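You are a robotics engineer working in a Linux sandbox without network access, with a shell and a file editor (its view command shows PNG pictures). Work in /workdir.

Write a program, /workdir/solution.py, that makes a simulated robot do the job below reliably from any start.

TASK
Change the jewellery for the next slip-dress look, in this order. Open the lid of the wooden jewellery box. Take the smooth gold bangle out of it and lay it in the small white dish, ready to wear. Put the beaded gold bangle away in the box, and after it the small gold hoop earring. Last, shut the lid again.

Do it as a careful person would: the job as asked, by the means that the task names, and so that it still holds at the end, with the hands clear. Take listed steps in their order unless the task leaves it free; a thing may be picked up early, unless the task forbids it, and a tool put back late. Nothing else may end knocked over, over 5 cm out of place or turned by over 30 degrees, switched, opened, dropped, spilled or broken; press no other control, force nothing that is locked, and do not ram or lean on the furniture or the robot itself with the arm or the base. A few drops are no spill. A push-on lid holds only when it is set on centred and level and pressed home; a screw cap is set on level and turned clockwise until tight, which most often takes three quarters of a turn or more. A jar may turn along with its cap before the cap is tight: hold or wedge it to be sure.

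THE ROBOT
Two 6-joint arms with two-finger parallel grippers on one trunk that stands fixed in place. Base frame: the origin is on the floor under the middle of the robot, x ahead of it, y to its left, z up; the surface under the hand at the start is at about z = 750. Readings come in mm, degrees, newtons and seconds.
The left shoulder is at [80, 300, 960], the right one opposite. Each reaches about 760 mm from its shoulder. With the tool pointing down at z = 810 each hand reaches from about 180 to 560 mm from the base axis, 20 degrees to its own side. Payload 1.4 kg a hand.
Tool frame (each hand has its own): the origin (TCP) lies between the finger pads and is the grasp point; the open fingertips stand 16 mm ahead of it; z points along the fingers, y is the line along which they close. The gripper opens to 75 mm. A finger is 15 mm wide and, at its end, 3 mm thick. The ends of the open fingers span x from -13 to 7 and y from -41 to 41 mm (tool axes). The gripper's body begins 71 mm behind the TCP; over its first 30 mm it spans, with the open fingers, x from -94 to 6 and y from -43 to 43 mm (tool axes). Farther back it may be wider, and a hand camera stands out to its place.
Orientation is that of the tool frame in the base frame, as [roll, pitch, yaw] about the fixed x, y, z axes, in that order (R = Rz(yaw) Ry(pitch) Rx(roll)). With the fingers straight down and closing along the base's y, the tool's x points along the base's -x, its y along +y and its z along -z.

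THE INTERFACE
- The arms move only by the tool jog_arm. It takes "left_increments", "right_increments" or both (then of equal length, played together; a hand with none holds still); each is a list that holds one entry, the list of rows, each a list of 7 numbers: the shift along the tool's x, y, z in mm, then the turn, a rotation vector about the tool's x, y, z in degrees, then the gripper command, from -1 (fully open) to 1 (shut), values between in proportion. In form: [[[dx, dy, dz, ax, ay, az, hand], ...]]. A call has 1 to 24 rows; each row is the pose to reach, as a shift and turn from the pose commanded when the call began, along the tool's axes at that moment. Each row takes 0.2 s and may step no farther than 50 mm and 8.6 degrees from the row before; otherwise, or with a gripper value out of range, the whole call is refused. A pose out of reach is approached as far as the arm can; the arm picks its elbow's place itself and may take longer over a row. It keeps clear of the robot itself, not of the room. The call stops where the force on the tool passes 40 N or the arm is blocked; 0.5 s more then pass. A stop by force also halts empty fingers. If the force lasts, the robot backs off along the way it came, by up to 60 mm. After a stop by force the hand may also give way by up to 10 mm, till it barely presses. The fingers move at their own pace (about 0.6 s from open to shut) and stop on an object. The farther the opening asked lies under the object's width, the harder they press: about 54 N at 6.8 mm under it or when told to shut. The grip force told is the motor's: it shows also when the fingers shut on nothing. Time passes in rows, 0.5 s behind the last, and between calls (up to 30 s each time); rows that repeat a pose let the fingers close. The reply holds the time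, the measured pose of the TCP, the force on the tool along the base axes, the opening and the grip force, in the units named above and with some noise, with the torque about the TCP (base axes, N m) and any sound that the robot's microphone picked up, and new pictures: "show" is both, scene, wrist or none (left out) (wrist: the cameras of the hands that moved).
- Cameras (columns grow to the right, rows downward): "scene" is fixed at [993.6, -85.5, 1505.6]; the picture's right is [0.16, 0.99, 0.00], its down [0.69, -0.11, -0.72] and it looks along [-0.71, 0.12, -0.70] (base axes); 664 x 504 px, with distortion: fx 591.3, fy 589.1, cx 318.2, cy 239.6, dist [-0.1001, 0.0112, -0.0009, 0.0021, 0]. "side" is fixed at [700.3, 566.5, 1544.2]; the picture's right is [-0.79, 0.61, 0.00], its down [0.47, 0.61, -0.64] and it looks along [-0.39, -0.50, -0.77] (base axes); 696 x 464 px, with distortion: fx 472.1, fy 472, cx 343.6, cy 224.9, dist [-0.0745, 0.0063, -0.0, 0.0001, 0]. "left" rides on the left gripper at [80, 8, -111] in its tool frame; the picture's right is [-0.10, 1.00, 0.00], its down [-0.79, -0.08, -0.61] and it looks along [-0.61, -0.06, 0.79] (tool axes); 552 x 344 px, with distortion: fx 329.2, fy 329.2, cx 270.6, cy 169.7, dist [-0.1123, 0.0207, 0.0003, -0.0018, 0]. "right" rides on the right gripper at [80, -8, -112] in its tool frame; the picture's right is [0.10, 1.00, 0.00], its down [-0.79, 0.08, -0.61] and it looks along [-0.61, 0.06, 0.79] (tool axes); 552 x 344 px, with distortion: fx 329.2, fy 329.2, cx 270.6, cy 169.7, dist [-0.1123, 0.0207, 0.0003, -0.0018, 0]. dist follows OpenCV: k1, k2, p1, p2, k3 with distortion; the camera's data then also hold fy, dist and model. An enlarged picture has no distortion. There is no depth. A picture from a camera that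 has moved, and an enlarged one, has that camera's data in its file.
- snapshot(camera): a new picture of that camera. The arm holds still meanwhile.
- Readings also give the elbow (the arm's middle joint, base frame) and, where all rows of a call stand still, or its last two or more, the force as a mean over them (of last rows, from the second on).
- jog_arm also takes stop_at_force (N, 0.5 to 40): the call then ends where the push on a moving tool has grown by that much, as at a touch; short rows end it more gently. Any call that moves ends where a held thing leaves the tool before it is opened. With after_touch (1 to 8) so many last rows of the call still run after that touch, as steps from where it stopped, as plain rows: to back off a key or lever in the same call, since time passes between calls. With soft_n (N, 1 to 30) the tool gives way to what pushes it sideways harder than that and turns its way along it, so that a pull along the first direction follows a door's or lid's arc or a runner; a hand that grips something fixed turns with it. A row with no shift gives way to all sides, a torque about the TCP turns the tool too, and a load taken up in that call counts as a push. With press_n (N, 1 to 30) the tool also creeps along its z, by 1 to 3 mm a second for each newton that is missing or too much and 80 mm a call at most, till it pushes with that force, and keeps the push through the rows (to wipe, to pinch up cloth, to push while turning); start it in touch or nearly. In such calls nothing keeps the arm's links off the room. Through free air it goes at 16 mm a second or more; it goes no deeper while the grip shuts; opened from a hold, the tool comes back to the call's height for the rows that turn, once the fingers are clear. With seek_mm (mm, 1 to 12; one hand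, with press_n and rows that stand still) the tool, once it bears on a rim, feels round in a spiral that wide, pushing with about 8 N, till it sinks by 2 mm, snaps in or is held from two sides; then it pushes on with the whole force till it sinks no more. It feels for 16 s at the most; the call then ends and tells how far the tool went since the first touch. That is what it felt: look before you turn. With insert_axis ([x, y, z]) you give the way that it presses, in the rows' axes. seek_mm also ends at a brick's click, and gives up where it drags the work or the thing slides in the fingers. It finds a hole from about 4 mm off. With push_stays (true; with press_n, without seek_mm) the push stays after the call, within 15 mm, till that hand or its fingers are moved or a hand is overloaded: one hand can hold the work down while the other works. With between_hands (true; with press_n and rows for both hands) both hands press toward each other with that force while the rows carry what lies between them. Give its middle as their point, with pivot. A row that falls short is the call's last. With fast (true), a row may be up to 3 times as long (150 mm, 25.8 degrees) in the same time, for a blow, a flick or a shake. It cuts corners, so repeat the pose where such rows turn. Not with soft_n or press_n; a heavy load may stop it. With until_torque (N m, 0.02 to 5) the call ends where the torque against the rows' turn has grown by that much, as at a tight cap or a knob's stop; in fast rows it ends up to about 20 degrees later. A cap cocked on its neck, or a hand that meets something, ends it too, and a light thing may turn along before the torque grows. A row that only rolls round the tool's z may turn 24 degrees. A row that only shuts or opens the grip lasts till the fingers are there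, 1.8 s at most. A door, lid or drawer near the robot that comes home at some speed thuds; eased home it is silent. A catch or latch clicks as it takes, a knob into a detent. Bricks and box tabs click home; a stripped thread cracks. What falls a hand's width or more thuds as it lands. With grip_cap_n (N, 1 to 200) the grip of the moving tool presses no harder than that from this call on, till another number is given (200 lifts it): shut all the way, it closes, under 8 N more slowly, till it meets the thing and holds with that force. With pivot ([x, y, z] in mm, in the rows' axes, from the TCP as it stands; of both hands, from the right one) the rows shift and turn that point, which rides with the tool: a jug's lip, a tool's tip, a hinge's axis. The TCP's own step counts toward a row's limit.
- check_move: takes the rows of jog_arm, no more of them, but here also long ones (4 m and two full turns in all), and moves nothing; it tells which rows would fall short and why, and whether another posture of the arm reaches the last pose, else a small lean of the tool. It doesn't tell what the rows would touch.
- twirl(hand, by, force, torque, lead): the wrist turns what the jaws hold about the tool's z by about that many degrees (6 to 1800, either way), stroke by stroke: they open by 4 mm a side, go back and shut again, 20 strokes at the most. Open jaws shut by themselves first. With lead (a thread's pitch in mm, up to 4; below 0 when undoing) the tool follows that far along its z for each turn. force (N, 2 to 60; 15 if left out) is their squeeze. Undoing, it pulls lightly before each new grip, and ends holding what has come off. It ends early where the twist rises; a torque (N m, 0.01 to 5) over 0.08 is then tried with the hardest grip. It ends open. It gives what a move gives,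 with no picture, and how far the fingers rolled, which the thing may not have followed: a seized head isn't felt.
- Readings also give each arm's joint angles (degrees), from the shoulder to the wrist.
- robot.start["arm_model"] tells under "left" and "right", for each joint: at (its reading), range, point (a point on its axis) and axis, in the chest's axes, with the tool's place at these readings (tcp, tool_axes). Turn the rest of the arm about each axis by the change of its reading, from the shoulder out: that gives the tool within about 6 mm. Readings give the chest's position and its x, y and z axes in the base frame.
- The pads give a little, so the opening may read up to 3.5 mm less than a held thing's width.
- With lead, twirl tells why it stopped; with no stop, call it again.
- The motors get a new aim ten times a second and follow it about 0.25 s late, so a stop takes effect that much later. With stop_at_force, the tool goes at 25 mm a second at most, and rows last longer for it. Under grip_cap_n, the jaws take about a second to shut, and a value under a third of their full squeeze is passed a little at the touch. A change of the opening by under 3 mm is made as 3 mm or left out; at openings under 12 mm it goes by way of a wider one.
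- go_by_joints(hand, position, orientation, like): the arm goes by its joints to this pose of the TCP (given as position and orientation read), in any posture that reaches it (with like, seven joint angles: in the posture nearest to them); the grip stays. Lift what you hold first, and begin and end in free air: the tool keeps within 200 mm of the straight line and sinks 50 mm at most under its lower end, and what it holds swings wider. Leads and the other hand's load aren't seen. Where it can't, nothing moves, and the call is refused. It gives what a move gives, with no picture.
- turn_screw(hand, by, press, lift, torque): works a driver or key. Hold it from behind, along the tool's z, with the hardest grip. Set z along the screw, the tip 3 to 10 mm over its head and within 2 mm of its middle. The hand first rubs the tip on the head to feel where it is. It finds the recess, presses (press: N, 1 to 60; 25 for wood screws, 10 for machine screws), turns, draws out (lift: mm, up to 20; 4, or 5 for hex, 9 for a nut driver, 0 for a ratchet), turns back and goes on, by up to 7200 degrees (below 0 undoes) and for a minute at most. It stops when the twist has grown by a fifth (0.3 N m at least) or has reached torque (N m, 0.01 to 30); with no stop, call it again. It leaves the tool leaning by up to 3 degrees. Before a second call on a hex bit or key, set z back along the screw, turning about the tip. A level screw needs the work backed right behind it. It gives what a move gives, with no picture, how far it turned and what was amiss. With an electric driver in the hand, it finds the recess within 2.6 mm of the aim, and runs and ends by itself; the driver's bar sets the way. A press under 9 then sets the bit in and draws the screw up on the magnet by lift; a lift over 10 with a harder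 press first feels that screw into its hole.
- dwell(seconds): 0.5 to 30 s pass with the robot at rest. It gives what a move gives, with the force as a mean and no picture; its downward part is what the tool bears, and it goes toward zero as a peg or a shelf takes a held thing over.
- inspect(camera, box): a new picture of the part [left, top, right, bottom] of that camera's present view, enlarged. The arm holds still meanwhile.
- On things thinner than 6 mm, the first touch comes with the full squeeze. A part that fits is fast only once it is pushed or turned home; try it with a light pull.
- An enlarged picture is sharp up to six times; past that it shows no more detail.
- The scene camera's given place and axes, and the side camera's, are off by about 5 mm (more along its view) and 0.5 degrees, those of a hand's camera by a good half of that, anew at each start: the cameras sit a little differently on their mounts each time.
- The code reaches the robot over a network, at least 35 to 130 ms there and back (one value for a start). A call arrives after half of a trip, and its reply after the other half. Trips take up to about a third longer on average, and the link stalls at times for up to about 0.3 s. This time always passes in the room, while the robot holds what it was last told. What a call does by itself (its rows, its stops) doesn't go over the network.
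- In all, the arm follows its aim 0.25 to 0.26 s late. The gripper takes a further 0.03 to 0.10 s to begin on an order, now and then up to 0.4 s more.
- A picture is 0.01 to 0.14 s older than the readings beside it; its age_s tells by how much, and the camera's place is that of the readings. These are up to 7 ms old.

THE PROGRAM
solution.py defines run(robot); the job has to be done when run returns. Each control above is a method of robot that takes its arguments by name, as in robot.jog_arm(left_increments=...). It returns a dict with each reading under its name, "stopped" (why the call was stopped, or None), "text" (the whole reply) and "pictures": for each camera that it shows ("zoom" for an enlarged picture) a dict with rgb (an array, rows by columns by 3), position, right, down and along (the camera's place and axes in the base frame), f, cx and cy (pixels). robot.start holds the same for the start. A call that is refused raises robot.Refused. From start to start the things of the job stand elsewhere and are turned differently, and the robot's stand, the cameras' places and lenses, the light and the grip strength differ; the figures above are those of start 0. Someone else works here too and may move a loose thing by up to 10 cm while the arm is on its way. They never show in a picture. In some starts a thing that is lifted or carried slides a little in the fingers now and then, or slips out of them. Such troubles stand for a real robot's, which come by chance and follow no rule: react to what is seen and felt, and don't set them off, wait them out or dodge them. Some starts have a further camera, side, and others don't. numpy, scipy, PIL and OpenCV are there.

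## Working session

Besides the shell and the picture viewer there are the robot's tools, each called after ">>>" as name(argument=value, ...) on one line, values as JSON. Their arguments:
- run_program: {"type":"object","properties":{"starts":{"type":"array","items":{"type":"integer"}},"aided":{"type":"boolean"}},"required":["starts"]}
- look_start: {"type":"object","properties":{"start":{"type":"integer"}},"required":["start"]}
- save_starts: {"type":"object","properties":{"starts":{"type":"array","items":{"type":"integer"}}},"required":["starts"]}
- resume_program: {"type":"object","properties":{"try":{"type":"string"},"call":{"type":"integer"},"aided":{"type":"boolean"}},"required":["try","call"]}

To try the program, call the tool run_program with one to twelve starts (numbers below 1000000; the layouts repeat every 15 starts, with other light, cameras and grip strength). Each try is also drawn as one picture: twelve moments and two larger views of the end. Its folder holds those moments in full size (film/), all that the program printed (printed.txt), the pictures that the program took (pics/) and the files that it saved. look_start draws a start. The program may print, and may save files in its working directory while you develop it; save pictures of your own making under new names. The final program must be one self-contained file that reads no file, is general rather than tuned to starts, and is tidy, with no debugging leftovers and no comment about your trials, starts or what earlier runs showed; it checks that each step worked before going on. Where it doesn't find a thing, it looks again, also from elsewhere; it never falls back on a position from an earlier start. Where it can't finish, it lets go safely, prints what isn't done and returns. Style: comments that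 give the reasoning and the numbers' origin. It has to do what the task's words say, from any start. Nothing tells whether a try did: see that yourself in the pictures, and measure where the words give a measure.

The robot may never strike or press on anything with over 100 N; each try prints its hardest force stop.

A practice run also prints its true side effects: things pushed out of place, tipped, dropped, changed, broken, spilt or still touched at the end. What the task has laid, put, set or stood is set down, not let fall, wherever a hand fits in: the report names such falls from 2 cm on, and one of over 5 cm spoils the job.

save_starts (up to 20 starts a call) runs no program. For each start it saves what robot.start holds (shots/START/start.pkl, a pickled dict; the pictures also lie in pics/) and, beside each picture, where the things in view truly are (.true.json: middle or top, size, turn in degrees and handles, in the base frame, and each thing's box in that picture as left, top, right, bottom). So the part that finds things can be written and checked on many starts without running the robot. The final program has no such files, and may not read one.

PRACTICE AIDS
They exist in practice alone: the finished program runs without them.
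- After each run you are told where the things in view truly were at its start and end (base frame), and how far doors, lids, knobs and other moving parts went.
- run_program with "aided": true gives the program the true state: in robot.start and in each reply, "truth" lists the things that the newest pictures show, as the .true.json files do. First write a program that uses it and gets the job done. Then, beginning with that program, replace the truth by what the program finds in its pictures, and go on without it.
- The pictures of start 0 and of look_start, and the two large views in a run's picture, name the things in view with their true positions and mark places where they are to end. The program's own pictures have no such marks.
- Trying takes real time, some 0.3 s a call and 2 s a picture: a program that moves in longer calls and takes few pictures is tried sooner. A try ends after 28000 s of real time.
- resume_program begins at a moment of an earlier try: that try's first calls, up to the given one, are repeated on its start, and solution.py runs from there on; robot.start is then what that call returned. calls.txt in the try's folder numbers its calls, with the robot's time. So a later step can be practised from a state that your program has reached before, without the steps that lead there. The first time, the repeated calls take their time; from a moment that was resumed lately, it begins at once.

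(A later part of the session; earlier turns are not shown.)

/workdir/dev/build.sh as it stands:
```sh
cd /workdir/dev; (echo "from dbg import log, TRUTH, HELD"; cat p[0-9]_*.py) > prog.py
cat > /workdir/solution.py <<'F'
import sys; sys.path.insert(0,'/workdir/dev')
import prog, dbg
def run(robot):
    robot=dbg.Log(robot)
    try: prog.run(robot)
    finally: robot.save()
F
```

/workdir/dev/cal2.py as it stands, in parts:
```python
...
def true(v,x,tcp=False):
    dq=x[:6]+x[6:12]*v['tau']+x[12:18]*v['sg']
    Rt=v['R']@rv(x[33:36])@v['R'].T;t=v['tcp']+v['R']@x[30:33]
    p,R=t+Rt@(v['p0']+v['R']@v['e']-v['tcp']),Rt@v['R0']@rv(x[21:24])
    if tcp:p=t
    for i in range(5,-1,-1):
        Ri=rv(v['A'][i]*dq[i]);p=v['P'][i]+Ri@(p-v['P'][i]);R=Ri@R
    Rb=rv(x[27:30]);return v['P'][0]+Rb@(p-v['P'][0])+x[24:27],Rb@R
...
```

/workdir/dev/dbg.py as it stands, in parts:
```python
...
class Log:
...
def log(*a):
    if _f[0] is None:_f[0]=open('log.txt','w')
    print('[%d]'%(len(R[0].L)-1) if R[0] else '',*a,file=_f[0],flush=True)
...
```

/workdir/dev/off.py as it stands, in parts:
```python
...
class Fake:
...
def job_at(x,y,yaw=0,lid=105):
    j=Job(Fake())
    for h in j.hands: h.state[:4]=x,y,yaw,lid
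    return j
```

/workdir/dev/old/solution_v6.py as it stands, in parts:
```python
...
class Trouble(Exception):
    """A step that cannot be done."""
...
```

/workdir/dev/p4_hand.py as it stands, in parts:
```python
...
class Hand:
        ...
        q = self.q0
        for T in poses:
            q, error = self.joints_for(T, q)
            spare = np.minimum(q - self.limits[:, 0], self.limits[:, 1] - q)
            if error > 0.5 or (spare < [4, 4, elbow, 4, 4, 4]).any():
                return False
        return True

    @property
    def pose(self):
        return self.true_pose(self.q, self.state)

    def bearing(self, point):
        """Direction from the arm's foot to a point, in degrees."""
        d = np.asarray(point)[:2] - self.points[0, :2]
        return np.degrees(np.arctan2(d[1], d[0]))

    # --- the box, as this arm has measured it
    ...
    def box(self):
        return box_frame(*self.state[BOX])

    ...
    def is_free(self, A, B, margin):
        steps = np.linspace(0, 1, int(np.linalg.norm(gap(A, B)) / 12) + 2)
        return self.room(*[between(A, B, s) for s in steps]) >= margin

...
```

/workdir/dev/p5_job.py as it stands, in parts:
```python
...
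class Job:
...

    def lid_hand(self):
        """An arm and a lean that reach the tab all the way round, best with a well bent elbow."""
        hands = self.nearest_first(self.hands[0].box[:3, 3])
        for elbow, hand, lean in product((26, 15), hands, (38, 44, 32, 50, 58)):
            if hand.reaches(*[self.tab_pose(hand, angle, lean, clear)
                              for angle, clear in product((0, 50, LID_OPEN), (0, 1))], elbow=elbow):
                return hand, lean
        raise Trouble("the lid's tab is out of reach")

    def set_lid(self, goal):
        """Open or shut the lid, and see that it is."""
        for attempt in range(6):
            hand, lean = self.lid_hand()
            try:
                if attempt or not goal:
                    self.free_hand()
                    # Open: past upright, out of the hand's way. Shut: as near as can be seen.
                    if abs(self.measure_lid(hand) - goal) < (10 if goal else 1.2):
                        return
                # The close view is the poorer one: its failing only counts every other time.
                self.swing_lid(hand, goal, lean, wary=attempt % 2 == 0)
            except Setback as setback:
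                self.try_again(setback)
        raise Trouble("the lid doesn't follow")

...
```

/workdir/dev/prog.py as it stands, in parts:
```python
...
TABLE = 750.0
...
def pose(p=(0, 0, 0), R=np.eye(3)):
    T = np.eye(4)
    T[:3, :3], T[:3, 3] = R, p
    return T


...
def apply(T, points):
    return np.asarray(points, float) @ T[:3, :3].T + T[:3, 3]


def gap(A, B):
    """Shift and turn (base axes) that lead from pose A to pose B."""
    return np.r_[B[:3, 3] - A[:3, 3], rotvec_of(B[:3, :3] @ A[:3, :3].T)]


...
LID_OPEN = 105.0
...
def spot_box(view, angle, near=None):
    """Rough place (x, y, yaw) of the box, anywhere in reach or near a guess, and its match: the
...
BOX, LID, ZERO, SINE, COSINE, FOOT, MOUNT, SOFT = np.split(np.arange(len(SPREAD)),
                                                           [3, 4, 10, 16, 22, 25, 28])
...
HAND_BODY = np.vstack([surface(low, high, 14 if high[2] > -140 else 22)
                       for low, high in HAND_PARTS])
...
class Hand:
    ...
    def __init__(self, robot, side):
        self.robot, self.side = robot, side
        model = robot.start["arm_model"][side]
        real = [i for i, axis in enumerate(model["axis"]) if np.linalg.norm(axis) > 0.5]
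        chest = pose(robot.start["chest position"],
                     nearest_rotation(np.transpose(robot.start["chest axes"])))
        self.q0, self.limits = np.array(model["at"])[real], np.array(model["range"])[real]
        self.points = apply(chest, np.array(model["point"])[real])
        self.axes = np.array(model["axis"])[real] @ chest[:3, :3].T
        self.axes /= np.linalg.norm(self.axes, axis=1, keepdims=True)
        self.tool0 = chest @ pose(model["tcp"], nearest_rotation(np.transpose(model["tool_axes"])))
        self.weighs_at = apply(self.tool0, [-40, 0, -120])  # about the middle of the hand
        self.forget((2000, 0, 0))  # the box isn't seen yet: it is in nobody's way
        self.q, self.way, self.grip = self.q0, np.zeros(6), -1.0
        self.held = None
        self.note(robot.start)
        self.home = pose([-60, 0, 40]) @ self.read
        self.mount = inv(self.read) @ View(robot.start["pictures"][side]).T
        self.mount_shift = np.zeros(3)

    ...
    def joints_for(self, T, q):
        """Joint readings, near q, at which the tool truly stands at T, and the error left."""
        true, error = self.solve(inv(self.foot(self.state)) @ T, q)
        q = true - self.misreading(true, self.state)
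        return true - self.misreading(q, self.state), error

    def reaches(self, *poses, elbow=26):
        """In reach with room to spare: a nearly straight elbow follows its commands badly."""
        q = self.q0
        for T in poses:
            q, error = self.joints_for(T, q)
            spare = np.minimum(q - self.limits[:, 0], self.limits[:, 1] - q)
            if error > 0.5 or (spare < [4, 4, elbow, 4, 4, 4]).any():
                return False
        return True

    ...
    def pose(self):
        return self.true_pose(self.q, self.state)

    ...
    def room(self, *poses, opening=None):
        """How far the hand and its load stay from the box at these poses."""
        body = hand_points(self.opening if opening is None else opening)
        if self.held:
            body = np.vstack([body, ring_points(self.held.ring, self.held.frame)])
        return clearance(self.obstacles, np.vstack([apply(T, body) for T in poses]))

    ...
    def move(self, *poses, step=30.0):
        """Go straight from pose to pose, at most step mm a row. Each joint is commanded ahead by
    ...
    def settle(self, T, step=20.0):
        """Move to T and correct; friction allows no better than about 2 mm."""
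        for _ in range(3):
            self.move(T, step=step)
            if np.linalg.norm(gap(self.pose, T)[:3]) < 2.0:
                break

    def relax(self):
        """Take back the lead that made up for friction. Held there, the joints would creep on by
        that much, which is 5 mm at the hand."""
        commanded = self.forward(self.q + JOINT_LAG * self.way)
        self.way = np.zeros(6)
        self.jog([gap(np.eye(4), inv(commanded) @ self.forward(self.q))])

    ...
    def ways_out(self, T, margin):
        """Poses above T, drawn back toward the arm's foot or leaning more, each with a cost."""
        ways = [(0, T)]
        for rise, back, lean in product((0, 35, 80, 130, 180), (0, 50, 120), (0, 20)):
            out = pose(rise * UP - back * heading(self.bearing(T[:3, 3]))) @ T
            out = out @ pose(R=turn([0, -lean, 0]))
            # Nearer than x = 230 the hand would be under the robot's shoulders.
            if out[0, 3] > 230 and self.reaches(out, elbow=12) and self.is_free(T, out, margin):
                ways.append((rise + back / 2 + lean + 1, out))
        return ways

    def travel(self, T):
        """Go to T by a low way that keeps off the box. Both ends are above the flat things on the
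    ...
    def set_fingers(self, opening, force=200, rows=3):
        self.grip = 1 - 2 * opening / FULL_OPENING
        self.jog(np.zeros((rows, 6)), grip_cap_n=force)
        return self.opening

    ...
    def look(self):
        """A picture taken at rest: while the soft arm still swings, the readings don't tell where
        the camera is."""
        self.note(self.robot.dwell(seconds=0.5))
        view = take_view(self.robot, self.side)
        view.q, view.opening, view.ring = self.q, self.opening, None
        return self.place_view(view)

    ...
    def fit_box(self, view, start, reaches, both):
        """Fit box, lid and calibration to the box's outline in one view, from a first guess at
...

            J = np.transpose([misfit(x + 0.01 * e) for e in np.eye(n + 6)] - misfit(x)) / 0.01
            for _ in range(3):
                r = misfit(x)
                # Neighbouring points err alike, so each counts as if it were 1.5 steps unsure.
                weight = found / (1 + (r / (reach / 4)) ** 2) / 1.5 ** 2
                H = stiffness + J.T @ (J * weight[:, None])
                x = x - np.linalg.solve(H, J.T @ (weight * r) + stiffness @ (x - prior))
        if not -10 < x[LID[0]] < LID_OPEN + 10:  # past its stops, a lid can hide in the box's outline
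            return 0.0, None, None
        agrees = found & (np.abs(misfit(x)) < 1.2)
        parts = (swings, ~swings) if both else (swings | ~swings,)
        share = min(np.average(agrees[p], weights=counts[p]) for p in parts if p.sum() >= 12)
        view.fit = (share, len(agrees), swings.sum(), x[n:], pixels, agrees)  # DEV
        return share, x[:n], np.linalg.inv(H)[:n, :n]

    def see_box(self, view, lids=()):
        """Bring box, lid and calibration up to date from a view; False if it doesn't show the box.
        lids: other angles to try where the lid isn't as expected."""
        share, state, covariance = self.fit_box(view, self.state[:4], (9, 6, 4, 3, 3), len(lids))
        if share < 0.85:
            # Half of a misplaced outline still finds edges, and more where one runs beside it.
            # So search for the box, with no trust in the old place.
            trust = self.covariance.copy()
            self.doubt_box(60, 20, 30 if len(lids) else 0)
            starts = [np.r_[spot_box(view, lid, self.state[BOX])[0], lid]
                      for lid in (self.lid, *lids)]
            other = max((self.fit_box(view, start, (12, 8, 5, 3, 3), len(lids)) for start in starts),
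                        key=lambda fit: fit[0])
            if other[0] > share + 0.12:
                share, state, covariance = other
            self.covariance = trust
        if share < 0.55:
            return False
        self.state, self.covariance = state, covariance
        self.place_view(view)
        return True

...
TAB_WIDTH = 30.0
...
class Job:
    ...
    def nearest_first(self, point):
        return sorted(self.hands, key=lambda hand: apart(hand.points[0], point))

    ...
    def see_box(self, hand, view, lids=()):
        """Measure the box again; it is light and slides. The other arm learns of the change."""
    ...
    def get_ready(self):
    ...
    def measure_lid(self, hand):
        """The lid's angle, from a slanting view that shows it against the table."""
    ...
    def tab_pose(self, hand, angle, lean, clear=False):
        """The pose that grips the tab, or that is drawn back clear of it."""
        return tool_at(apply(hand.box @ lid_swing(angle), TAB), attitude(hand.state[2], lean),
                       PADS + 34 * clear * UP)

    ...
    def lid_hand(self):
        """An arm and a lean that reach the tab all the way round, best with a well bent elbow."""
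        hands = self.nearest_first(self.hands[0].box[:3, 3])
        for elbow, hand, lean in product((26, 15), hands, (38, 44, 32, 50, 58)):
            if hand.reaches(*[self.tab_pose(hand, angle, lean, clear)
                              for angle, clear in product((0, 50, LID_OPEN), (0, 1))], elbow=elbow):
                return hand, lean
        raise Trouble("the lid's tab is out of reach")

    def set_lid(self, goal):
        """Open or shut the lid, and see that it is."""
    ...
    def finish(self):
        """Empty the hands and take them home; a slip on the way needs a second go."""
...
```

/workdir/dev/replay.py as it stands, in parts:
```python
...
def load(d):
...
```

```bash
cd /workdir/dev && sh build.sh && cp old/solution_v6.py ../solution.py && cat t_feas.py | head -40; ls ../shots | wc -l; ls ../shots | head -20 | tr '\n' ' '; ls ../shots/0; grep -n "HINGE\|LID_OPEN =\|def box_obstacles" -A1 p2_box.py | head -60
```

```text
from off import *
import json,glob,time
rng=np.random.default_rng(int(sys.argv[1]))
lay=[]
for s in range(15):
    T={}
    for f in glob.glob('/workdir/shots/%d/pics/*.true.json'%s)+glob.glob('/workdir/shots/%d/*.true.json'%s):
        d=json.load(open(f));d=d if isinstance(d,list) else d.get('things',d)
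        for t in d:
            if 'top' not in t: T[t['name']]=t
    lay.append(T)
prog.is_bare=lambda *a:True
for it in range(int(sys.argv[2])):
    T=lay[rng.integers(15)];P={k:np.array(T[n]['centre'],float) for k,n in dict(box='jewellery box',d='trinket dish',b='beaded bangle',e='hoop earring').items()}
    size=dict(d=52,b=38,e=18)
    while True:
        k=rng.choice(list(P));Q={n:v.copy() for n,v in P.items()};Q[k]+=rng.uniform(50,100)*heading(rng.uniform(0,360))
        if Q[k][0]<P['box'][0]-215+(60 if k=='box' else size[k]): continue
        ok=all(np.linalg.norm(np.maximum(np.abs(Q[n]-Q['box'])[:2]-[70,85],0))>size[n]+10 for n in size) and all(apart(Q[a],Q[b])>size[a]+size[b]+10 for a,b in(('d','b'),('d','e'),('b','e')))
        if ok: break
    j=job_at(*Q['box'][:2],rng.uniform(-20,20)*(k=='box'));j.fixed_views=lambda:[]
    j.known={DISH:Find(np.r_[Q['d'][:2],767]),BEADED:Find(np.r_[Q['b'][:2],755]),EARRING:Find(np.r_[Q['e'][:2],752.2],yaw=rng.uniform(0,360)),SMOOTH:Find(apply(j.hands[0].box,[0,0,9]))}
    res=[]
    if k=='box':
        res.append(('tab',any(h.reaches(*[j.tab_pose(h,a,l,c) for a in(0,50,105) for c in(0,1)]) for h in j.hands for l in(38,44,32,50))))
    for ring in dict(box=(SMOOTH,BEADED,EARRING),d=(SMOOTH,),b=(BEADED,),e=(EARRING,))[k]:
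        h=j.nearest_first(j.known[ring].at)[0];g,spot=j.choose(h,None,ring,[])
        res.append((ring.name[0],'NONE' if g is None else (g.hand.side[0],g.lean,g.bank,None if spot is None else spot[:2].round().tolist())))
    print(k,'box',Q['box'][:2].round(),Q[k][:2].round(),res,flush=True)
60
0 1 10 11 12 13 14 15 16 17 18 19 2 3 4 5 6 7 700000 700016 pics
start.pkl
7:HINGE = np.array([60.0, 0.0, 50.0])
8:LID_OPEN = 105.0
9-# Lower corner, upper corner, radius of the edges, whether it swings with the lid.
--
23:    return about(HINGE, [0, angle, 0])
24-
--
37:def box_obstacles(frame, angle):
38-    """The hollow box with its lid, as blocks in the room."""
```

```bash
cd /workdir/dev && cat off.py && sed -n 1,50p p2_box.py && cat > t_elbow.py <<'F'
from off import *
import json,glob
lay=[]
for s in range(15):
    T={}
    for f in glob.glob('/workdir/shots/%d/pics/*.true.json'%s):
        d=json.load(open(f));d=d if isinstance(d,list) else d.get('things',d)
        for t in d:
            if 'top' not in t: T[t['name']]=t
    b=T['jewellery box']; j=job_at(*b['centre'][:2],b['yaw'])
    h=j.nearest_first(np.array(b['centre']))[0]
    out=[]
    for lean in (32,38,44,50,58,66):
        r=[]
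        for a in (0,105):
            qs=[h.joints_for(j.tab_pose(h,a,lean,c),h.q0) for c in (0,1)]
            r.append('%3.0f%s'%(min(q[0][2] for q in qs),'!' if max(q[1] for q in qs)>0.5 else ' '))
        out.append('/'.join(r))
    print(s,b['centre'],b['yaw'],h.side[0],' | '.join(out))
F
python t_elbow.py
```

```text
import sys,pickle; sys.path.insert(0,'/workdir/dev')
import prog
from prog import *
prog.log=lambda *a:None
np.set_printoptions(precision=1,suppress=True,linewidth=250,legacy='1.25')
class Fake:
    def __init__(s): s.start=pickle.load(open('/workdir/shots/0/start.pkl','rb'))
def job_at(x,y,yaw=0,lid=105):
    j=Job(Fake())
    for h in j.hands: h.state[:4]=x,y,yaw,lid
    return j


# ---------------------------------------------------------------------------------------------
# The box. Its frame: origin under its middle, x from the tab to the hinge, z up.
# ---------------------------------------------------------------------------------------------

HINGE = np.array([60.0, 0.0, 50.0])
LID_OPEN = 105.0
# Lower corner, upper corner, radius of the edges, whether it swings with the lid.
BOX_PARTS = [((-60, -85, 0), (60, 85, 50), 2.5, False),
             ((-60, -85, 50), (60, 85, 58), 1.5, True),
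             ((-78, -15, 51), (-58, 15, 57), 1.5, True)]
INSIDE, BOX_FLOOR, BOX_RIM = np.array([54.0, 79.0]), 6.0, 50.0  # half sizes and heights
WALLS = [((-60, -85, 0), (-54, 85, 50)), ((54, -85, 0), (60, 85, 50)),
         ((-60, -85, 0), (60, -79, 50)), ((-60, 79, 0), (60, 85, 50))]


def box_frame(x, y, yaw):
    return pose([x, y, TABLE], turn([0, 0, yaw]))


def lid_swing(angle):
    return about(HINGE, [0, angle, 0])


def corners(low, high):
    return np.array([[x, y, z] for x in (low[0], high[0]) for y in (low[1], high[1])
                     for z in (low[2], high[2])], float)


def box_blocks(angle):
    """The parts shrunk by their edge radius: a rounded block is such a core, grown again."""
    return [(np.add(low, r), np.subtract(high, r), r, lid_swing(angle if swings else 0))
            for low, high, r, swings in BOX_PARTS]


def box_obstacles(frame, angle):
    """The hollow box with its lid, as blocks in the room."""
    parts = [(np.array(low), np.array(high), 0, np.eye(4)) for low, high in WALLS]
    return [(low, high, r, frame @ T) for low, high, r, T in parts + box_blocks(angle)[1:]]


def clearance(blocks, points):
    """The least distance from the points to the blocks."""
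    least = np.inf
    for low, high, r, T in blocks:
        local = apply(inv(T), points)
        outside = np.maximum(np.maximum(low - local, local - high), 0)
        least = min(least, np.sqrt((outside ** 2).sum(-1).min()) - r)
    return least
0 [480.0, -60.0, 775.0] 0.0 r 112 / 30  | 118 / 52  | 123 / 66  | 129 / 77  | 135 / 89  | 140 / 98 
1 [480.0, -60.0, 775.0] 0.0 r 112 / 30  | 118 / 52  | 123 / 66  | 129 / 77  | 135 / 89  | 140 / 98 
2 [430.0, -110.0, 775.0] 0.0 r 131 / 72  | 136 / 82  | 141 / 91  | 146 / 99  | 152 /109  | 157 /118 
3 [480.0, -10.0, 775.0] 0.0 r 101 /  4! | 107 / 29  | 113 / 51  | 118 / 64  | 124 / 78  | 129 / 88 
4 [480.0, -60.0, 775.0] 0.0 r 112 / 30  | 118 / 52  | 123 / 66  | 129 / 77  | 135 / 89  | 140 / 98 
5 [480.0, -60.0, 775.0] 0.0 r 112 / 30  | 118 / 52  | 123 / 66  | 129 / 77  | 135 / 89  | 140 / 98 
6 [480.0, -60.0, 775.0] 0.0 r 112 / 30  | 118 / 52  | 123 / 66  | 129 / 77  | 135 / 89  | 140 / 98 
7 [480.0, -60.0, 775.0] 0.0 r 112 / 30  | 118 / 52  | 123 / 66  | 129 / 77  | 135 / 89  | 140 / 98 
8 [480.0, -10.0, 775.0] 0.0 r 101 /  4! | 107 / 29  | 113 / 51  | 118 / 64  | 124 / 78  | 129 / 88 
9 [480.0, -60.0, 775.0] 0.0 r 112 / 30  | 118 / 52  | 123 / 66  | 129 / 77  | 135 / 89  | 140 / 98 
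10 [480.0, -60.0, 775.0] 0.0 r 112 / 30  | 118 / 52  | 123 / 66  | 129 / 77  | 135 / 89  | 140 / 98 
11 [430.0, -10.0, 775.0] 0.0 r 111 / 44  | 115 / 59  | 120 / 70  | 124 / 80  | 130 / 91  | 134 /100 
12 [480.0, -60.0, 775.0] 0.0 r 112 / 30  | 118 / 52  | 123 / 66  | 129 / 77  | 135 / 89  | 140 / 98 
13 [480.0, -60.0, 775.0] 0.0 r 112 / 30  | 118 / 52  | 123 / 66  | 129 / 77  | 135 / 89  | 140 / 98 
14 [430.0, -10.0, 775.0] 0.0 r 111 / 44  | 115 / 59  | 120 / 70  | 124 / 80  | 130 / 91  | 134 /100 
```

```bash
cd /workdir/dev && python - <<'F'
import re
p='p4_hand.py'; s=open(p).read()
s=s.replace('''        self.tool0 = chest @ pose(model["tcp"]''','''        # The elbow's range runs on past straight, where the same poses come again, mirrored.
        # Ending it 4 degrees short of straight costs 0.3 mm of reach and leaves one solution.
        upper, fore = (link / np.linalg.norm(link) for link in np.diff(self.points[1:4], axis=0))
        self.limits[2, 0] = self.q0[2] - np.degrees(np.arccos(upper @ fore)) + 4
        self.tool0 = chest @ pose(model["tcp"]''')
s=s.replace('''    def reaches(self, *poses, elbow=26):
        """In reach with room to spare: a nearly straight elbow follows its commands badly."""''','''    def reaches(self, *poses, elbow=10):
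        """In reach with degrees to spare: a nearly straight elbow follows its commands badly."""''')
s=s.replace("self.reaches(out, elbow=12)","self.reaches(out, elbow=2)")
s=s.replace('''        if not -10 < x[LID[0]] < LID_OPEN + 10:  # past its stops, a lid can hide in the box's outline
''','''        if not -10 < x[LID[0]] < LID_OPEN + 10:  # past its stops, it could hide in the box
''')
s=s.replace('''            starts = [np.r_[spot_box(view, lid, self.state[BOX])[0], lid]
                      for lid in (self.lid, *lids)]
            other = max((self.fit_box(view, start, (12, 8, 5, 3, 3), len(lids)) for start in starts),
                        key=lambda fit: fit[0])
''','''            starts = [np.r_[spot_box(view, lid, self.state[BOX])[0], lid]
                      for lid in (self.lid, *lids)]
            fits = [self.fit_box(view, start, (12, 8, 5, 3, 3), len(lids)) for start in starts]
            other = max(fits, key=lambda fit: fit[0])
''')
open(p,'w').write(s)
p='p5_job.py'; s=open(p).read()
s=s.replace('''        """An arm and a lean that reach the tab all the way round, best with a well bent elbow."""''','''        """An arm and a lean that reach the tab all the way round, best with a well bent elbow:
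        40 degrees to spare are 35 mm of reach."""''')
s=s.replace("product((26, 15), hands, (38, 44, 32, 50, 58))","product((40, 10, 2), hands, (38, 44, 50, 32, 58))")
open(p,'w').write(s)
F
grep -n "elbow=" p*_*.py; sh build.sh; python - <<'F'
from off import *
j=job_at(480,-10)
for h in j.hands: print(h.limits[2], h.limits.dtype)
for x,y in ((480,-60),(430,-110),(480,-10),(430,-10),(560,0),(560,-60),(380,0),(340,-60),(480,80)):
    j=job_at(x,y); h,l=j.lid_hand(); print(x,y,h.side,l,[h.joints_for(j.tab_pose(h,a,l),h.q0)[0].round() for a in (0,105)], apply(j.tab_pose(h,0,l),HAND_BODY)[:,2].min()-TABLE, [round(h.room(j.tab_pose(h,105,l,1)))])
print(516*(1-np.cos(np.radians(22))))
F
cat > ../solution.py <<'F'
import sys; sys.path.insert(0,'/workdir/dev')
import prog, dbg
from prog import *
def trial(job, hand, lean, way):
    job.measure_lid(hand)
    hand.set_fingers(TAB_WIDTH + 25)
    hand.travel(job.tab_pose(hand, hand.lid, lean, clear=True))
    job.see_box(hand, hand.look())
    T = job.tab_pose(hand, hand.lid, lean); E=[]
    e = lambda: E.append(gap(T, hand.pose)[[0, 2]].round(1).tolist())
    if way == 'settle': hand.settle(T, step=10); e()
    if way == 'move': hand.move(T, step=10); e()
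    if way == 'relax': hand.move(T, step=10); e(); hand.relax(); e()
    hand.set_fingers(0, force=10, rows=8); e()
    dbg.log('TRY', lean, round(hand.lid), way, E, '%.1f' % np.hypot(*E[-1]))
    hand.set_fingers(TAB_WIDTH + 25)
    hand.move(job.tab_pose(hand, hand.lid, lean, clear=True), step=12)
def run(robot):
    robot=dbg.Log(robot); job=Job(robot); job.get_ready()
    for _ in range(2):
        job.set_lid(LID_OPEN)
        for _ in range(2):
            for way in ('settle','move','relax'): trial(job, *job.lid_hand(), way)
        job.set_lid(0)
    job.finish()
F
```

```text
p4_hand.py:158:    def reaches(self, *poses, elbow=10):
p4_hand.py:275:            if out[0, 3] > 230 and self.reaches(out, elbow=2) and self.is_free(T, out, margin):
p5_job.py:241:                              for angle, clear in product((0, 50, LID_OPEN), (0, 1))], elbow=elbow):
[ 17.7 175. ] float64
[ 17.8 175. ] float64
480 -60 right 44 [array([ 43.,  23., 123.,  -4., 119.,  34.]), array([ 29.,  39.,  66.,  32., 110.,  22.])] 62.14881710103566 [35]
430 -110 right 32 [array([ 38.,  14., 131.,   7., 109.,  34.]), array([ 25.,  32.,  72.,  43., 103.,  21.])] 91.64288146580384 [37]
480 -10 right 50 [array([ 51.,  29., 118.,  -6., 126.,  38.]), array([ 35.,  41.,  64.,  26., 116.,  24.])] 47.18638803454576 [34]
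430 -10 right 38 [array([ 53.,  25., 115.,  12., 119.,  46.]), array([ 36.,  41.,  59.,  45., 111.,  30.])] 77.021966022117 [37]
560 0 left 58 [array([ 45.,  38., 108., -18., 127.,  28.]), array([ 32.,  58.,  40.,  25., 117.,  19.])] 27.380857417313223 [32]
560 -60 right 58 [array([ 39.,  33., 120., -27., 122.,  23.]), array([ 27.,  47.,  60.,  14., 113.,  15.])] 27.380857417313223 [32]
380 0 left 38 [array([ 60.,  22., 119.,  15., 122.,  54.]), array([ 41.,  33.,  73.,  41., 114.,  34.])] 77.021966022117 [37]
340 -60 right 32 [array([ 58.,  11., 134.,  15., 117.,  54.]), array([ 37.,  21.,  88.,  41., 108.,  32.])] 91.64288146580384 [37]
480 80 left 38 [array([ 39.,  22., 122.,   3., 113.,  33.]), array([ 26.,  42.,  58.,  42., 106.,  21.])] 77.021966022117 [37]
37.573131043537686
```

```bash
cd /workdir/dev && cp ../solution.py /tmp/exp.py && python - <<'F'
p='p4_hand.py'; s=open(p).read()
a=s.index("    def reaches(self"); b=s.index("    @property\n    def pose(")
s=s[:a]+'''    def reaches(self, *poses, bend=10):
        """In reach with degrees to spare. A nearly straight elbow follows its commands badly, and
        a folded one brings the hand close to the shoulder."""
        low, high = self.limits.T + [[4, 4, bend, 4, 4, 4], [-4, -4, -22, -4, -4, -4]]
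        q = self.q0
        for T in poses:
            q, error = self.joints_for(T, q)
            if error > 0.5 or (q < low).any() or (q > high).any():
                return False
        return True

'''+s[b:]
s=s.replace("self.reaches(out, elbow=2)","self.reaches(out, bend=2)")
open(p,'w').write(s)
p='p5_job.py'; s=open(p).read()
s=s.replace("for elbow, hand, lean in product((40, 10, 2)","for bend, hand, lean in product((40, 10, 2)").replace("elbow=elbow):","bend=bend):")
s=s.replace("40 degrees to spare are 35 mm of reach","40 degrees to spare are 38 mm of reach, 10 only 4 mm")
open(p,'w').write(s)
F
sh build.sh; cp /tmp/exp.py ../solution.py; python - <<'F'
from off import *
for x,y in ((480,-60),(430,-110),(480,-10),(430,-10),(560,0),(560,-60),(380,0),(340,-60),(480,80),(330,-200),(580,-10)):
    j=job_at(x,y); h,l=j.lid_hand(); print(x,y,h.side,l,[h.joints_for(j.tab_pose(h,a,l),h.q0)[0].round() for a in (0,105)], apply(j.tab_pose(h,0,l),HAND_BODY)[:,2].min()-TABLE, [round(h.room(j.tab_pose(h,105,l,1)))])
F
```

```text
480 -60 right 44 [array([ 43.,  23., 123.,  -4., 119.,  34.]), array([ 29.,  39.,  66.,  32., 110.,  22.])] 62.14881710103566 [35]
430 -110 right 38 [array([ 41.,  12., 136.,  -1., 114.,  34.]), array([ 26.,  27.,  82.,  33., 106.,  21.])] 77.021966022117 [37]
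480 -10 right 50 [array([ 51.,  29., 118.,  -6., 126.,  38.]), array([ 35.,  41.,  64.,  26., 116.,  24.])] 47.18638803454576 [34]
430 -10 right 38 [array([ 53.,  25., 115.,  12., 119.,  46.]), array([ 36.,  41.,  59.,  45., 111.,  30.])] 77.021966022117 [37]
560 0 left 58 [array([ 45.,  38., 108., -18., 127.,  28.]), array([ 32.,  58.,  40.,  25., 117.,  19.])] 27.380857417313223 [32]
560 -60 right 58 [array([ 39.,  33., 120., -27., 122.,  23.]), array([ 27.,  47.,  60.,  14., 113.,  15.])] 27.380857417313223 [32]
380 0 left 38 [array([ 60.,  22., 119.,  15., 122.,  54.]), array([ 41.,  33.,  73.,  41., 114.,  34.])] 77.021966022117 [37]
340 -60 right 38 [array([ 61.,  10., 137.,  10., 123.,  55.]), array([ 38.,  17.,  96.,  32., 112.,  32.])] 77.021966022117 [37]
480 80 left 38 [array([ 39.,  22., 122.,   3., 113.,  33.]), array([ 26.,  42.,  58.,  42., 106.,  21.])] 77.021966022117 [37]Traceback (most recent call last):
  File "<stdin>", line 3, in <module>
  File "/workdir/dev/prog.py", line 1207, in lid_hand
    raise Trouble("the lid's tab is out of reach")
prog.Trouble: the lid's tab is out of reach
```

>>> run_program(starts=[66008,72003,63004,67507], aided=true)

```text
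start 66008: the program ran to its end; ended at 439 s after 251 calls; force stops 0; side effects: none; picture: runs/052_start66008/film.png
truly, at the start (base frame, mm): jewellery box lid middle [479.0, -10.0, 804.0], turned to -0.0 degrees (shut 0.0, open 105.0); trinket dish top [407.0, 155.0, 754.0], turned -149.0 degrees; beaded bangle middle [565.0, 342.0, 755.0], turned -55.0 degrees; hoop earring middle [589.0, -186.0, 752.0], turned 22.0 degrees; notebook cover middle [440.0, -373.0, 757.0], turned to 0.0 degrees (shut 178.0, open 0.0); trinket dish middle [407.0, 155.0, 759.0], turned -149.0 degrees; green pen middle [463.0, -464.0, 763.0], turned -1.0 degrees; ribbon marker middle [305.0, -446.0, 733.0]; open notebook middle [440.0, -525.0, 755.0], turned 0.0 degrees; jewellery box middle [480.0, -10.0, 775.0], turned 0.0 degrees; scented candle middle [718.0, 347.0, 806.0], turned -40.0 degrees; soft leather tie belt middle [757.0, -312.0, 768.0], its own corners [[744.0, -328.0, 779.0], [769.0, -297.0, 776.0], [762.0, -293.0, 754.0], [737.0, -323.0, 754.0]], 8% lying open; spiral notepad middle [713.0, 134.0, 754.0], turned -55.0 degrees; scented candle middle [762.0, 442.0, 806.0], turned 0.0 degrees; round tray middle [775.0, 388.0, 757.0], turned 0.0 degrees; scented candle middle [815.0, 368.0, 800.0], turned -75.0 degrees
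truly, at the end (base frame, mm): jewellery box lid middle [490.0, 1.0, 804.0], turned to -0.0 degrees (shut 0.0, open 105.0); trinket dish top [407.0, 155.0, 754.0], turned -149.0 degrees; beaded bangle middle [565.0, 342.0, 755.0], turned -55.0 degrees; hoop earring middle [589.0, -186.0, 752.0], turned 22.0 degrees; notebook cover middle [440.0, -373.0, 757.0], turned to 0.0 degrees (shut 178.0, open 0.0); trinket dish middle [407.0, 155.0, 759.0], turned -149.0 degrees; ribbon marker middle [305.0, -446.0, 733.0]; green pen middle [463.0, -464.0, 763.0], turned -1.0 degrees; open notebook middle [440.0, -525.0, 755.0], turned 0.0 degrees; jewellery box middle [491.0, 1.0, 775.0], turned 7.0 degrees; scented candle middle [718.0, 347.0, 806.0], turned -40.0 degrees; soft leather tie belt middle [757.0, -312.0, 768.0], its own corners [[744.0, -328.0, 779.0], [769.0, -297.0, 776.0], [762.0, -293.0, 754.0], [737.0, -323.0, 754.0]], 8% lying open
truly, parts that move: jewellery box lid turns from 0 (shut) to 105 (open) degrees: -0 at the start, -0 to 105 on the way, -0 at the end; notebook cover turns from 178 (shut) to 0 (open) degrees: 0 at the start, 0 to 0 on the way, 0 at the end

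start 72003: the program ran to its end; ended at 427 s after 254 calls; force stops 0; side effects: none; picture: runs/052_start72003/film.png
truly, at the start (base frame, mm): jewellery box lid middle [479.0, -10.0, 804.0], turned to -0.0 degrees (shut 0.0, open 105.0); trinket dish top [439.0, 145.0, 754.0], turned 4.0 degrees; beaded bangle middle [410.0, 299.0, 755.0], turned 33.0 degrees; hoop earring middle [387.0, -201.0, 752.0], turned -95.0 degrees; notebook cover middle [440.0, -373.0, 757.0], turned to 0.0 degrees (shut 178.0, open 0.0); trinket dish middle [439.0, 145.0, 759.0], turned 4.0 degrees; green pen middle [463.0, -464.0, 763.0], turned -1.0 degrees; open notebook middle [440.0, -525.0, 755.0], turned 0.0 degrees; jewellery box middle [480.0, -10.0, 775.0], turned 0.0 degrees; scented candle middle [718.0, 347.0, 806.0], turned -40.0 degrees; soft leather tie belt middle [757.0, -312.0, 768.0], its own corners [[744.0, -328.0, 779.0], [769.0, -297.0, 776.0], [762.0, -293.0, 754.0], [737.0, -323.0, 754.0]], 8% lying open; spiral notepad middle [713.0, 134.0, 754.0], turned -55.0 degrees; scented candle middle [762.0, 442.0, 806.0], turned 0.0 degrees; round tray middle [775.0, 388.0, 757.0], turned 0.0 degrees; scented candle middle [815.0, 368.0, 800.0], turned -75.0 degrees
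truly, at the end (base frame, mm): jewellery box lid middle [490.0, -2.0, 804.0], turned to -0.0 degrees (shut 0.0, open 105.0); trinket dish top [439.0, 145.0, 754.0], turned 4.0 degrees; beaded bangle middle [410.0, 299.0, 755.0], turned 33.0 degrees; hoop earring middle [387.0, -201.0, 752.0], turned -95.0 degrees; notebook cover middle [440.0, -373.0, 757.0], turned to 0.0 degrees (shut 178.0, open 0.0); ribbon marker middle [305.0, -446.0, 733.0]; trinket dish middle [439.0, 145.0, 759.0], turned 4.0 degrees; green pen middle [463.0, -464.0, 763.0], turned -1.0 degrees; open notebook middle [440.0, -525.0, 755.0], turned 0.0 degrees; jewellery box middle [491.0, -2.0, 775.0], turned 6.0 degrees; scented candle middle [718.0, 347.0, 806.0], turned -40.0 degrees; spiral notepad middle [713.0, 134.0, 754.0], turned -55.0 degrees; soft leather tie belt middle [757.0, -312.0, 768.0], its own corners [[744.0, -328.0, 779.0], [769.0, -297.0, 776.0], [762.0, -293.0, 754.0], [737.0, -323.0, 754.0]], 8% lying open
truly, parts that move: jewellery box lid turns from 0 (shut) to 105 (open) degrees: -0 at the start, -0 to 105 on the way, -0 at the end; notebook cover turns from 178 (shut) to 0 (open) degrees: 0 at the start, 0 to 0 on the way, 0 at the end

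start 63004: the program ran to its end; ended at 422 s after 260 calls; force stops 0; side effects: none; picture: runs/052_start63004/film.png
truly, at the start (base frame, mm): jewellery box lid middle [479.0, -60.0, 804.0], turned to -0.0 degrees (shut 0.0, open 105.0); trinket dish top [484.0, 102.0, 754.0], turned 93.0 degrees; beaded bangle middle [451.0, 235.0, 755.0], turned -16.0 degrees; hoop earring middle [375.0, -238.0, 752.0], turned -23.0 degrees; notebook cover middle [440.0, -423.0, 757.0], turned to 0.0 degrees (shut 178.0, open 0.0); green pen middle [463.0, -514.0, 763.0], turned -1.0 degrees; trinket dish middle [484.0, 102.0, 759.0], turned 93.0 degrees; jewellery box middle [480.0, -60.0, 775.0], turned 0.0 degrees; open notebook middle [440.0, -575.0, 755.0], turned 0.0 degrees; scented candle middle [718.0, 297.0, 806.0], turned -40.0 degrees; soft leather tie belt middle [757.0, -362.0, 768.0], its own corners [[744.0, -378.0, 779.0], [769.0, -347.0, 776.0], [762.0, -343.0, 754.0], [737.0, -373.0, 754.0]], 8% lying open; round tray middle [775.0, 338.0, 757.0], turned 0.0 degrees; spiral notepad middle [713.0, 84.0, 754.0], turned -55.0 degrees
truly, at the end (base frame, mm): jewellery box lid middle [489.0, -45.0, 804.0], turned to -0.0 degrees (shut 0.0, open 105.0); trinket dish top [484.0, 102.0, 754.0], turned 93.0 degrees; beaded bangle middle [451.0, 235.0, 755.0], turned -16.0 degrees; hoop earring middle [375.0, -238.0, 752.0], turned -23.0 degrees; notebook cover middle [440.0, -423.0, 757.0], turned to 0.0 degrees (shut 178.0, open 0.0); ribbon marker middle [305.0, -496.0, 733.0]; green pen middle [463.0, -514.0, 763.0], turned -1.0 degrees; trinket dish middle [484.0, 102.0, 759.0], turned 93.0 degrees; open notebook middle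 [440.0, -575.0, 755.0], turned 0.0 degrees; jewellery box middle [490.0, -45.0, 775.0], turned 10.0 degrees; scented candle middle [718.0, 297.0, 806.0], turned -40.0 degrees; soft leather tie belt middle [757.0, -362.0, 768.0], its own corners [[744.0, -378.0, 779.0], [769.0, -347.0, 776.0], [762.0, -343.0, 754.0], [737.0, -373.0, 754.0]], 8% lying open
truly, parts that move: jewellery box lid turns from 0 (shut) to 105 (open) degrees: -0 at the start, -0 to 105 on the way, -0 at the end; notebook cover turns from 178 (shut) to 0 (open) degrees: 0 at the start, 0 to 0 on the way, 0 at the end

start 67507: the program ran to its end; ended at 434 s after 271 calls; force stops 0; side effects: none; picture: runs/052_start67507/film.png
truly, at the start (base frame, mm): jewellery box lid middle [479.0, -60.0, 804.0], turned to -0.0 degrees (shut 0.0, open 105.0); trinket dish top [522.0, 150.0, 754.0], turned 154.0 degrees; beaded bangle middle [445.0, 343.0, 755.0], turned -54.0 degrees; hoop earring middle [589.0, -160.0, 752.0], turned 29.0 degrees; notebook cover middle [440.0, -423.0, 757.0], turned to 0.0 degrees (shut 178.0, open 0.0); trinket dish middle [522.0, 150.0, 759.0], turned 154.0 degrees; green pen middle [463.0, -514.0, 763.0], turned -1.0 degrees; jewellery box middle [480.0, -60.0, 775.0], turned 0.0 degrees; open notebook middle [440.0, -575.0, 755.0], turned 0.0 degrees; scented candle middle [718.0, 297.0, 806.0], turned -40.0 degrees; soft leather tie belt middle [757.0, -362.0, 768.0], its own corners [[744.0, -378.0, 779.0], [769.0, -347.0, 776.0], [762.0, -343.0, 754.0], [737.0, -373.0, 754.0]], 8% lying open; scented candle middle [762.0, 392.0, 806.0], turned 0.0 degrees; round tray middle [775.0, 338.0, 757.0], turned 0.0 degrees; spiral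 notepad middle [713.0, 84.0, 754.0], turned -55.0 degrees; scented candle middle [815.0, 318.0, 800.0], turned -75.0 degrees
truly, at the end (base frame, mm): jewellery box lid middle [489.0, -45.0, 804.0], turned to -0.0 degrees (shut 0.0, open 105.0); trinket dish top [522.0, 150.0, 754.0], turned 154.0 degrees; beaded bangle middle [445.0, 343.0, 755.0], turned -54.0 degrees; hoop earring middle [589.0, -160.0, 752.0], turned 29.0 degrees; notebook cover middle [440.0, -423.0, 757.0], turned to 0.0 degrees (shut 178.0, open 0.0); ribbon marker middle [305.0, -496.0, 733.0]; trinket dish middle [522.0, 150.0, 759.0], turned 154.0 degrees; green pen middle [463.0, -514.0, 763.0], turned -1.0 degrees; open notebook middle [440.0, -575.0, 755.0], turned 0.0 degrees; jewellery box middle [490.0, -44.0, 775.0], turned 11.0 degrees; scented candle middle [718.0, 297.0, 806.0], turned -40.0 degrees; scented candle middle [762.0, 392.0, 806.0], turned 0.0 degrees
truly, parts that move: jewellery box lid turns from 0 (shut) to 105 (open) degrees: -0 at the start, -0 to 105 on the way, -0 at the end; notebook cover turns from 178 (shut) to 0 (open) degrees: 0 at the start, 0 to 0 on the way, 0 at the end
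Trying again: the box isn't seen where it was
```

```bash
cd /workdir && cp dev/old/solution_v6.py solution.py; for d in runs/052_*; do echo $d; grep "TRY\| tab \|SETBACK\|swung" $d/log.txt | cut -c1-120; done
```

```text
runs/052_start63004
[46] tab 29.6 [-0.6  0.2 -0.3 -0.3  0.   0.1]
[48] swung 30.0 [104.5]
[63] TRY 44 105 settle [[1.3, 0.8], [2.9, 0.9]] 3.0
[74] TRY 44 105 move [[-1.9, -2.1], [-0.3, -1.4]] 1.4
[86] TRY 44 105 relax [[-0.5, -0.6], [0.0, 0.0], [-0.1, 0.1]] 0.1
[98] TRY 44 105 settle [[1.4, -1.3], [1.9, -0.1]] 1.9
[109] TRY 44 105 move [[-3.0, -0.7], [0.9, -0.9]] 1.3
[121] TRY 44 105 relax [[0.6, 0.7], [0.5, 0.8], [0.3, -1.7]] 1.7
[134] tab 30.0 [-0.3 -1.  -0.7 -0.2  0.2 -0.1]
[136] swung 30.0 [0.5]
[148] tab 30.0 [ 0.9  0.2  0.   0.  -0.3  0. ]
[150] swung 30.0 [105.3]
[166] TRY 44 104 settle [[1.2, 0.8], [2.2, 0.5]] 2.3
[177] TRY 44 105 move [[3.4, 4.9], [5.0, 3.0]] 5.8
[189] TRY 44 105 relax [[-0.5, -1.8], [-0.7, -1.3], [-0.0, -1.3]] 1.3
[202] TRY 44 105 settle [[0.3, 2.5], [1.1, 2.5]] 2.7
[213] TRY 44 105 move [[-1.9, 0.8], [0.6, -0.7]] 0.9
[225] TRY 44 105 relax [[0.4, 1.5], [-0.4, -0.3], [-0.8, -1.5]] 1.7
[238] tab 30.0 [-2.4 -1.3 -5.8 -0.4  0.7  0.1]
[238] swung 30.0 [104.3]
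[251] tab 29.6 [ 2.   0.3  0.4 -0.1 -0.4 -0. ]
[253] swung 30.0 [1.1]
runs/052_start66008
[45] tab 29.7 [ 0.7  0.3 -0.1 -0.   0.1  0.1]
[47] swung 29.7 [105.4]
[63] TRY 50 105 settle [[0.5, 0.6], [1.7, 0.4]] 1.7
[74] TRY 50 105 move [[0.2, 2.0], [1.7, 2.4]] 2.9
[86] TRY 50 105 relax [[-1.6, 0.4], [-1.7, -0.8], [-1.0, -1.5]] 1.8
[99] TRY 50 105 settle [[-0.4, -2.6], [-0.1, 1.1]] 1.1
[110] TRY 50 105 move [[1.2, 2.9], [2.9, 3.7]] 4.7
[122] TRY 50 105 relax [[-2.2, 3.3], [-1.7, 4.9], [-0.3, 4.7]] 4.7
[135] tab 29.7 [ 1.9 -0.2  1.5  0.  -0.2  0.1]
[137] swung 29.7 [1.6]
[150] tab 29.7 [ 1.8 -0.3 -0.7 -0.3  0.1 -0. ]
[152] swung 29.7 [105.]
[170] TRY 58 105 settle [[-0.3, -2.0], [-0.1, -1.6]] 1.6
[181] TRY 58 105 move [[-2.7, -1.3], [-1.0, -0.8]] 1.3
[193] TRY 58 105 relax [[-1.3, -0.8], [-0.7, 0.1], [-0.6, 0.0]] 0.6
[206] TRY 50 105 settle [[1.2, -0.8], [1.8, -0.9]] 2.0
[217] TRY 50 105 move [[-0.4, 1.6], [2.5, 2.0]] 3.2
[230] TRY 58 105 relax [[-1.4, -1.4], [-1.5, -1.2], [-1.4, -0.9]] 1.7
[242] tab 29.4 [ 2.1 -1.5  1.7 -0.2 -0.6  0.1]
[244] swung 29.7 [1.2]
runs/052_start67507
[45] tab 29.6 [ 2.   1.3  1.3  0.1 -0.2  0.1]
[47] swung 29.6 [105.3]
[63] TRY 44 105 settle [[0.8, -0.5], [1.9, 0.3]] 1.9
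[74] TRY 44 105 move [[-0.5, 1.7], [4.1, 3.0]] 5.1
[86] TRY 44 105 relax [[-0.7, -0.2], [-0.8, 0.1], [0.3, -1.0]] 1.0
[99] TRY 44 105 settle [[-0.4, -1.5], [-0.2, -1.1]] 1.1
[110] TRY 44 105 move [[-1.0, 0.9], [2.0, 1.3]] 2.4
[122] TRY 44 105 relax [[0.1, 3.2], [0.1, 2.8], [0.8, 2.7]] 2.8
[135] tab 29.6 [ 2.6 -0.6 -0.7 -0.2 -0.2  0.2]
[137] swung 29.6 [1.8]
[147] SETBACK the box isn't seen where it was
[158] tab 29.6 [-0.9 -0.5 -1.9  0.1 -0.2  0.1]
[160] swung 29.6 [105.2]
[175] TRY 44 105 settle [[0.3, -0.7], [3.4, 0.7]] 3.5
[186] TRY 44 105 move [[0.3, 2.8], [0.8, 2.8]] 2.9
[198] TRY 44 105 relax [[-2.4, -1.0], [-1.3, 0.3], [0.2, 2.2]] 2.2
[211] TRY 44 105 settle [[0.5, -1.8], [-1.1, -2.6]] 2.8
[222] TRY 44 105 move [[-2.4, -3.5], [0.8, -2.6]] 2.7
[234] TRY 44 105 relax [[0.8, 2.1], [0.1, 2.2], [1.6, 3.5]] 3.8
[248] tab 30.0 [-1.  -1.5 -6.  -0.4  0.4 -0.1]
[248] swung 30.0 [105.2]
[262] tab 29.6 [ 1.7 -0.3  3.7  0.1 -0.3 -0.2]
[264] swung 29.6 [1.9]
runs/052_start72003
[45] tab 29.8 [-0.7 -0.9 -1.1 -0.1 -0.1 -0.1]
[47] swung 29.8 [105.4]
[63] TRY 50 105 settle [[-0.6, -0.8], [0.2, -2.6]] 2.6
[74] TRY 50 105 move [[-0.3, -0.2], [3.0, 2.2]] 3.7
[86] TRY 50 105 relax [[-1.5, 0.6], [-0.9, 1.3], [-1.0, -1.2]] 1.6
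[99] TRY 50 105 settle [[-0.2, -5.1], [-0.5, -5.7]] 5.7
[110] TRY 50 105 move [[-1.1, -0.4], [0.3, -0.0]] 0.3
[122] TRY 50 105 relax [[0.5, 3.3], [0.6, 3.7], [1.1, 3.1]] 3.3
[136] tab 29.8 [-0.7 -1.5 -3.4 -0.4  0.3  0.3]
[138] swung 29.5 [0.3]
[153] tab 29.8 [ 1.6  1.3  0.6  0.  -0.2  0.2]
[155] swung 29.8 [104.9]
[172] TRY 50 104 settle [[-0.5, 0.3], [0.4, 0.5]] 0.6
[184] TRY 50 104 move [[2.5, 1.4], [4.2, 0.5]] 4.2
[196] TRY 58 104 relax [[1.1, 4.2], [-0.5, -0.2], [0.3, 0.3]] 0.4
[209] TRY 50 105 settle [[0.6, 1.3], [1.2, 0.1]] 1.2
[220] TRY 50 105 move [[-0.9, -0.9], [2.6, 0.9]] 2.8
[232] TRY 50 105 relax [[0.6, 2.6], [0.3, 2.6], [0.9, 2.7]] 2.8
[245] tab 29.8 [ 0.7 -0.6  0.2  0.1 -0.4  0. ]
[247] swung 29.8 [1.1]
```

```bash
cd /workdir/dev && python - <<'F'
p='p4_hand.py'; s=open(p).read()
a=s.index("    def reaches(self"); b=s.index("    @property\n    def pose(")
s=s[:a]+'''    def reaches(self, *poses, elbow=(28, 150)):
        """In reach with room to spare, and with the elbow in this range. It is straight at 14
        degrees, and near there it follows its commands badly."""
        q = self.q0
        for T in poses:
            q, error = self.joints_for(T, q)
            spare = np.minimum(q - self.limits[:, 0], self.limits[:, 1] - q)
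            if error > 0.5 or spare.min() < 4 or not elbow[0] < q[2] < elbow[1]:
                return False
        return True

'''+s[b:]
s=s.replace('''            if out[0, 3] > 230 and self.reaches(out, bend=2) and self.is_free(T, out, margin):
''','''            if (out[0, 3] > 230 and self.reaches(out, elbow=(22, 163))
                    and self.is_free(T, out, margin)):
''')
open(p,'w').write(s)
p='p5_job.py'; s=open(p).read()
a=s.index("    def lid_hand(self"); b=s.index("    def set_lid(")
s=s[:a]+'''    def lid_hand(self):
        """An arm and a lean that reach the tab all the way round, best with a well bent elbow: at
        58 degrees the arm is 38 mm short of its full length, at 28 only 4 mm."""
        hands = self.nearest_first(self.hands[0].box[:3, 3])
        for elbow, hand, lean in product([(58, 150), (28, 150), (22, 163)], hands,
                                         (38, 44, 50, 32, 58)):
            if hand.reaches(*[self.tab_pose(hand, angle, lean, clear)
                              for angle, clear in product((0, 50, LID_OPEN), (0, 1))], elbow=elbow):
                return hand, lean
        raise Trouble("the lid's tab is out of reach")

'''+s[b:]
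s=s.replace('''            hand.settle(T, step=10)
            # 10 N holds''','''            hand.move(T, step=10)
            hand.relax()
            # 10 N holds''')
s=s.replace('''        for attempt in range(6):
            hand, lean = self.lid_hand()''','''        for attempt in range(8):
            hand, lean = self.lid_hand()''')
open(p,'w').write(s)
F
sh build.sh; cp old/solution_v6.py /tmp/v6.py; python - <<'F'
from off import *
sys.path.insert(0,'/tmp'); import v6
def j6(x,y,yaw):
    j=v6.Job(Fake())
    for h in j.hands: h.state[:4]=x,y,yaw,105
    return j
def f(j):
    try: h,l=j.lid_hand(); return h.side[0]+str(l)
    except Exception as e: return '---'
for x in range(330,600,30):
    print(x,' '.join(f(j6(x,y,0))+'/'+f(job_at(x,y)) for y in range(-210,100,40)))
F
```

```text
330 ---/r32 l58/l58 l44/r32 r38/r38 r38/r38 r38/r38 l38/l38 l38/l38
360 r32/r38 l58/l58 r32/r38 r38/r38 r38/r38 r38/r38 l38/l38 l38/l38
390 r38/r38 r32/r32 r38/r38 r38/r38 r38/r38 r38/r38 l38/l38 l38/l38
420 r32/r32 r38/r38 r38/r38 r38/r38 r38/r38 r38/r38 l38/l38 l38/l38
450 r38/r38 r38/r38 r38/r38 r38/r38 r38/r38 r38/r44 l38/l44 l38/l38
480 r38/r38 r38/r38 r38/r38 r38/r38 r38/r44 r38/r50 l38/l50 l38/l44
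510 r38/r38 r38/r38 r38/r44 r38/r44 r44/r50 r44/r58 l44/l58 l38/l50
540 r38/r44 r38/r44 r38/r50 r44/r50 r50/r58 r50/r50 l50/l58 l44/l58
570 r44/r50 r44/r50 r44/r58 r50/r58 r58/r58 r58/r58 l58/l58 l50/l58
```

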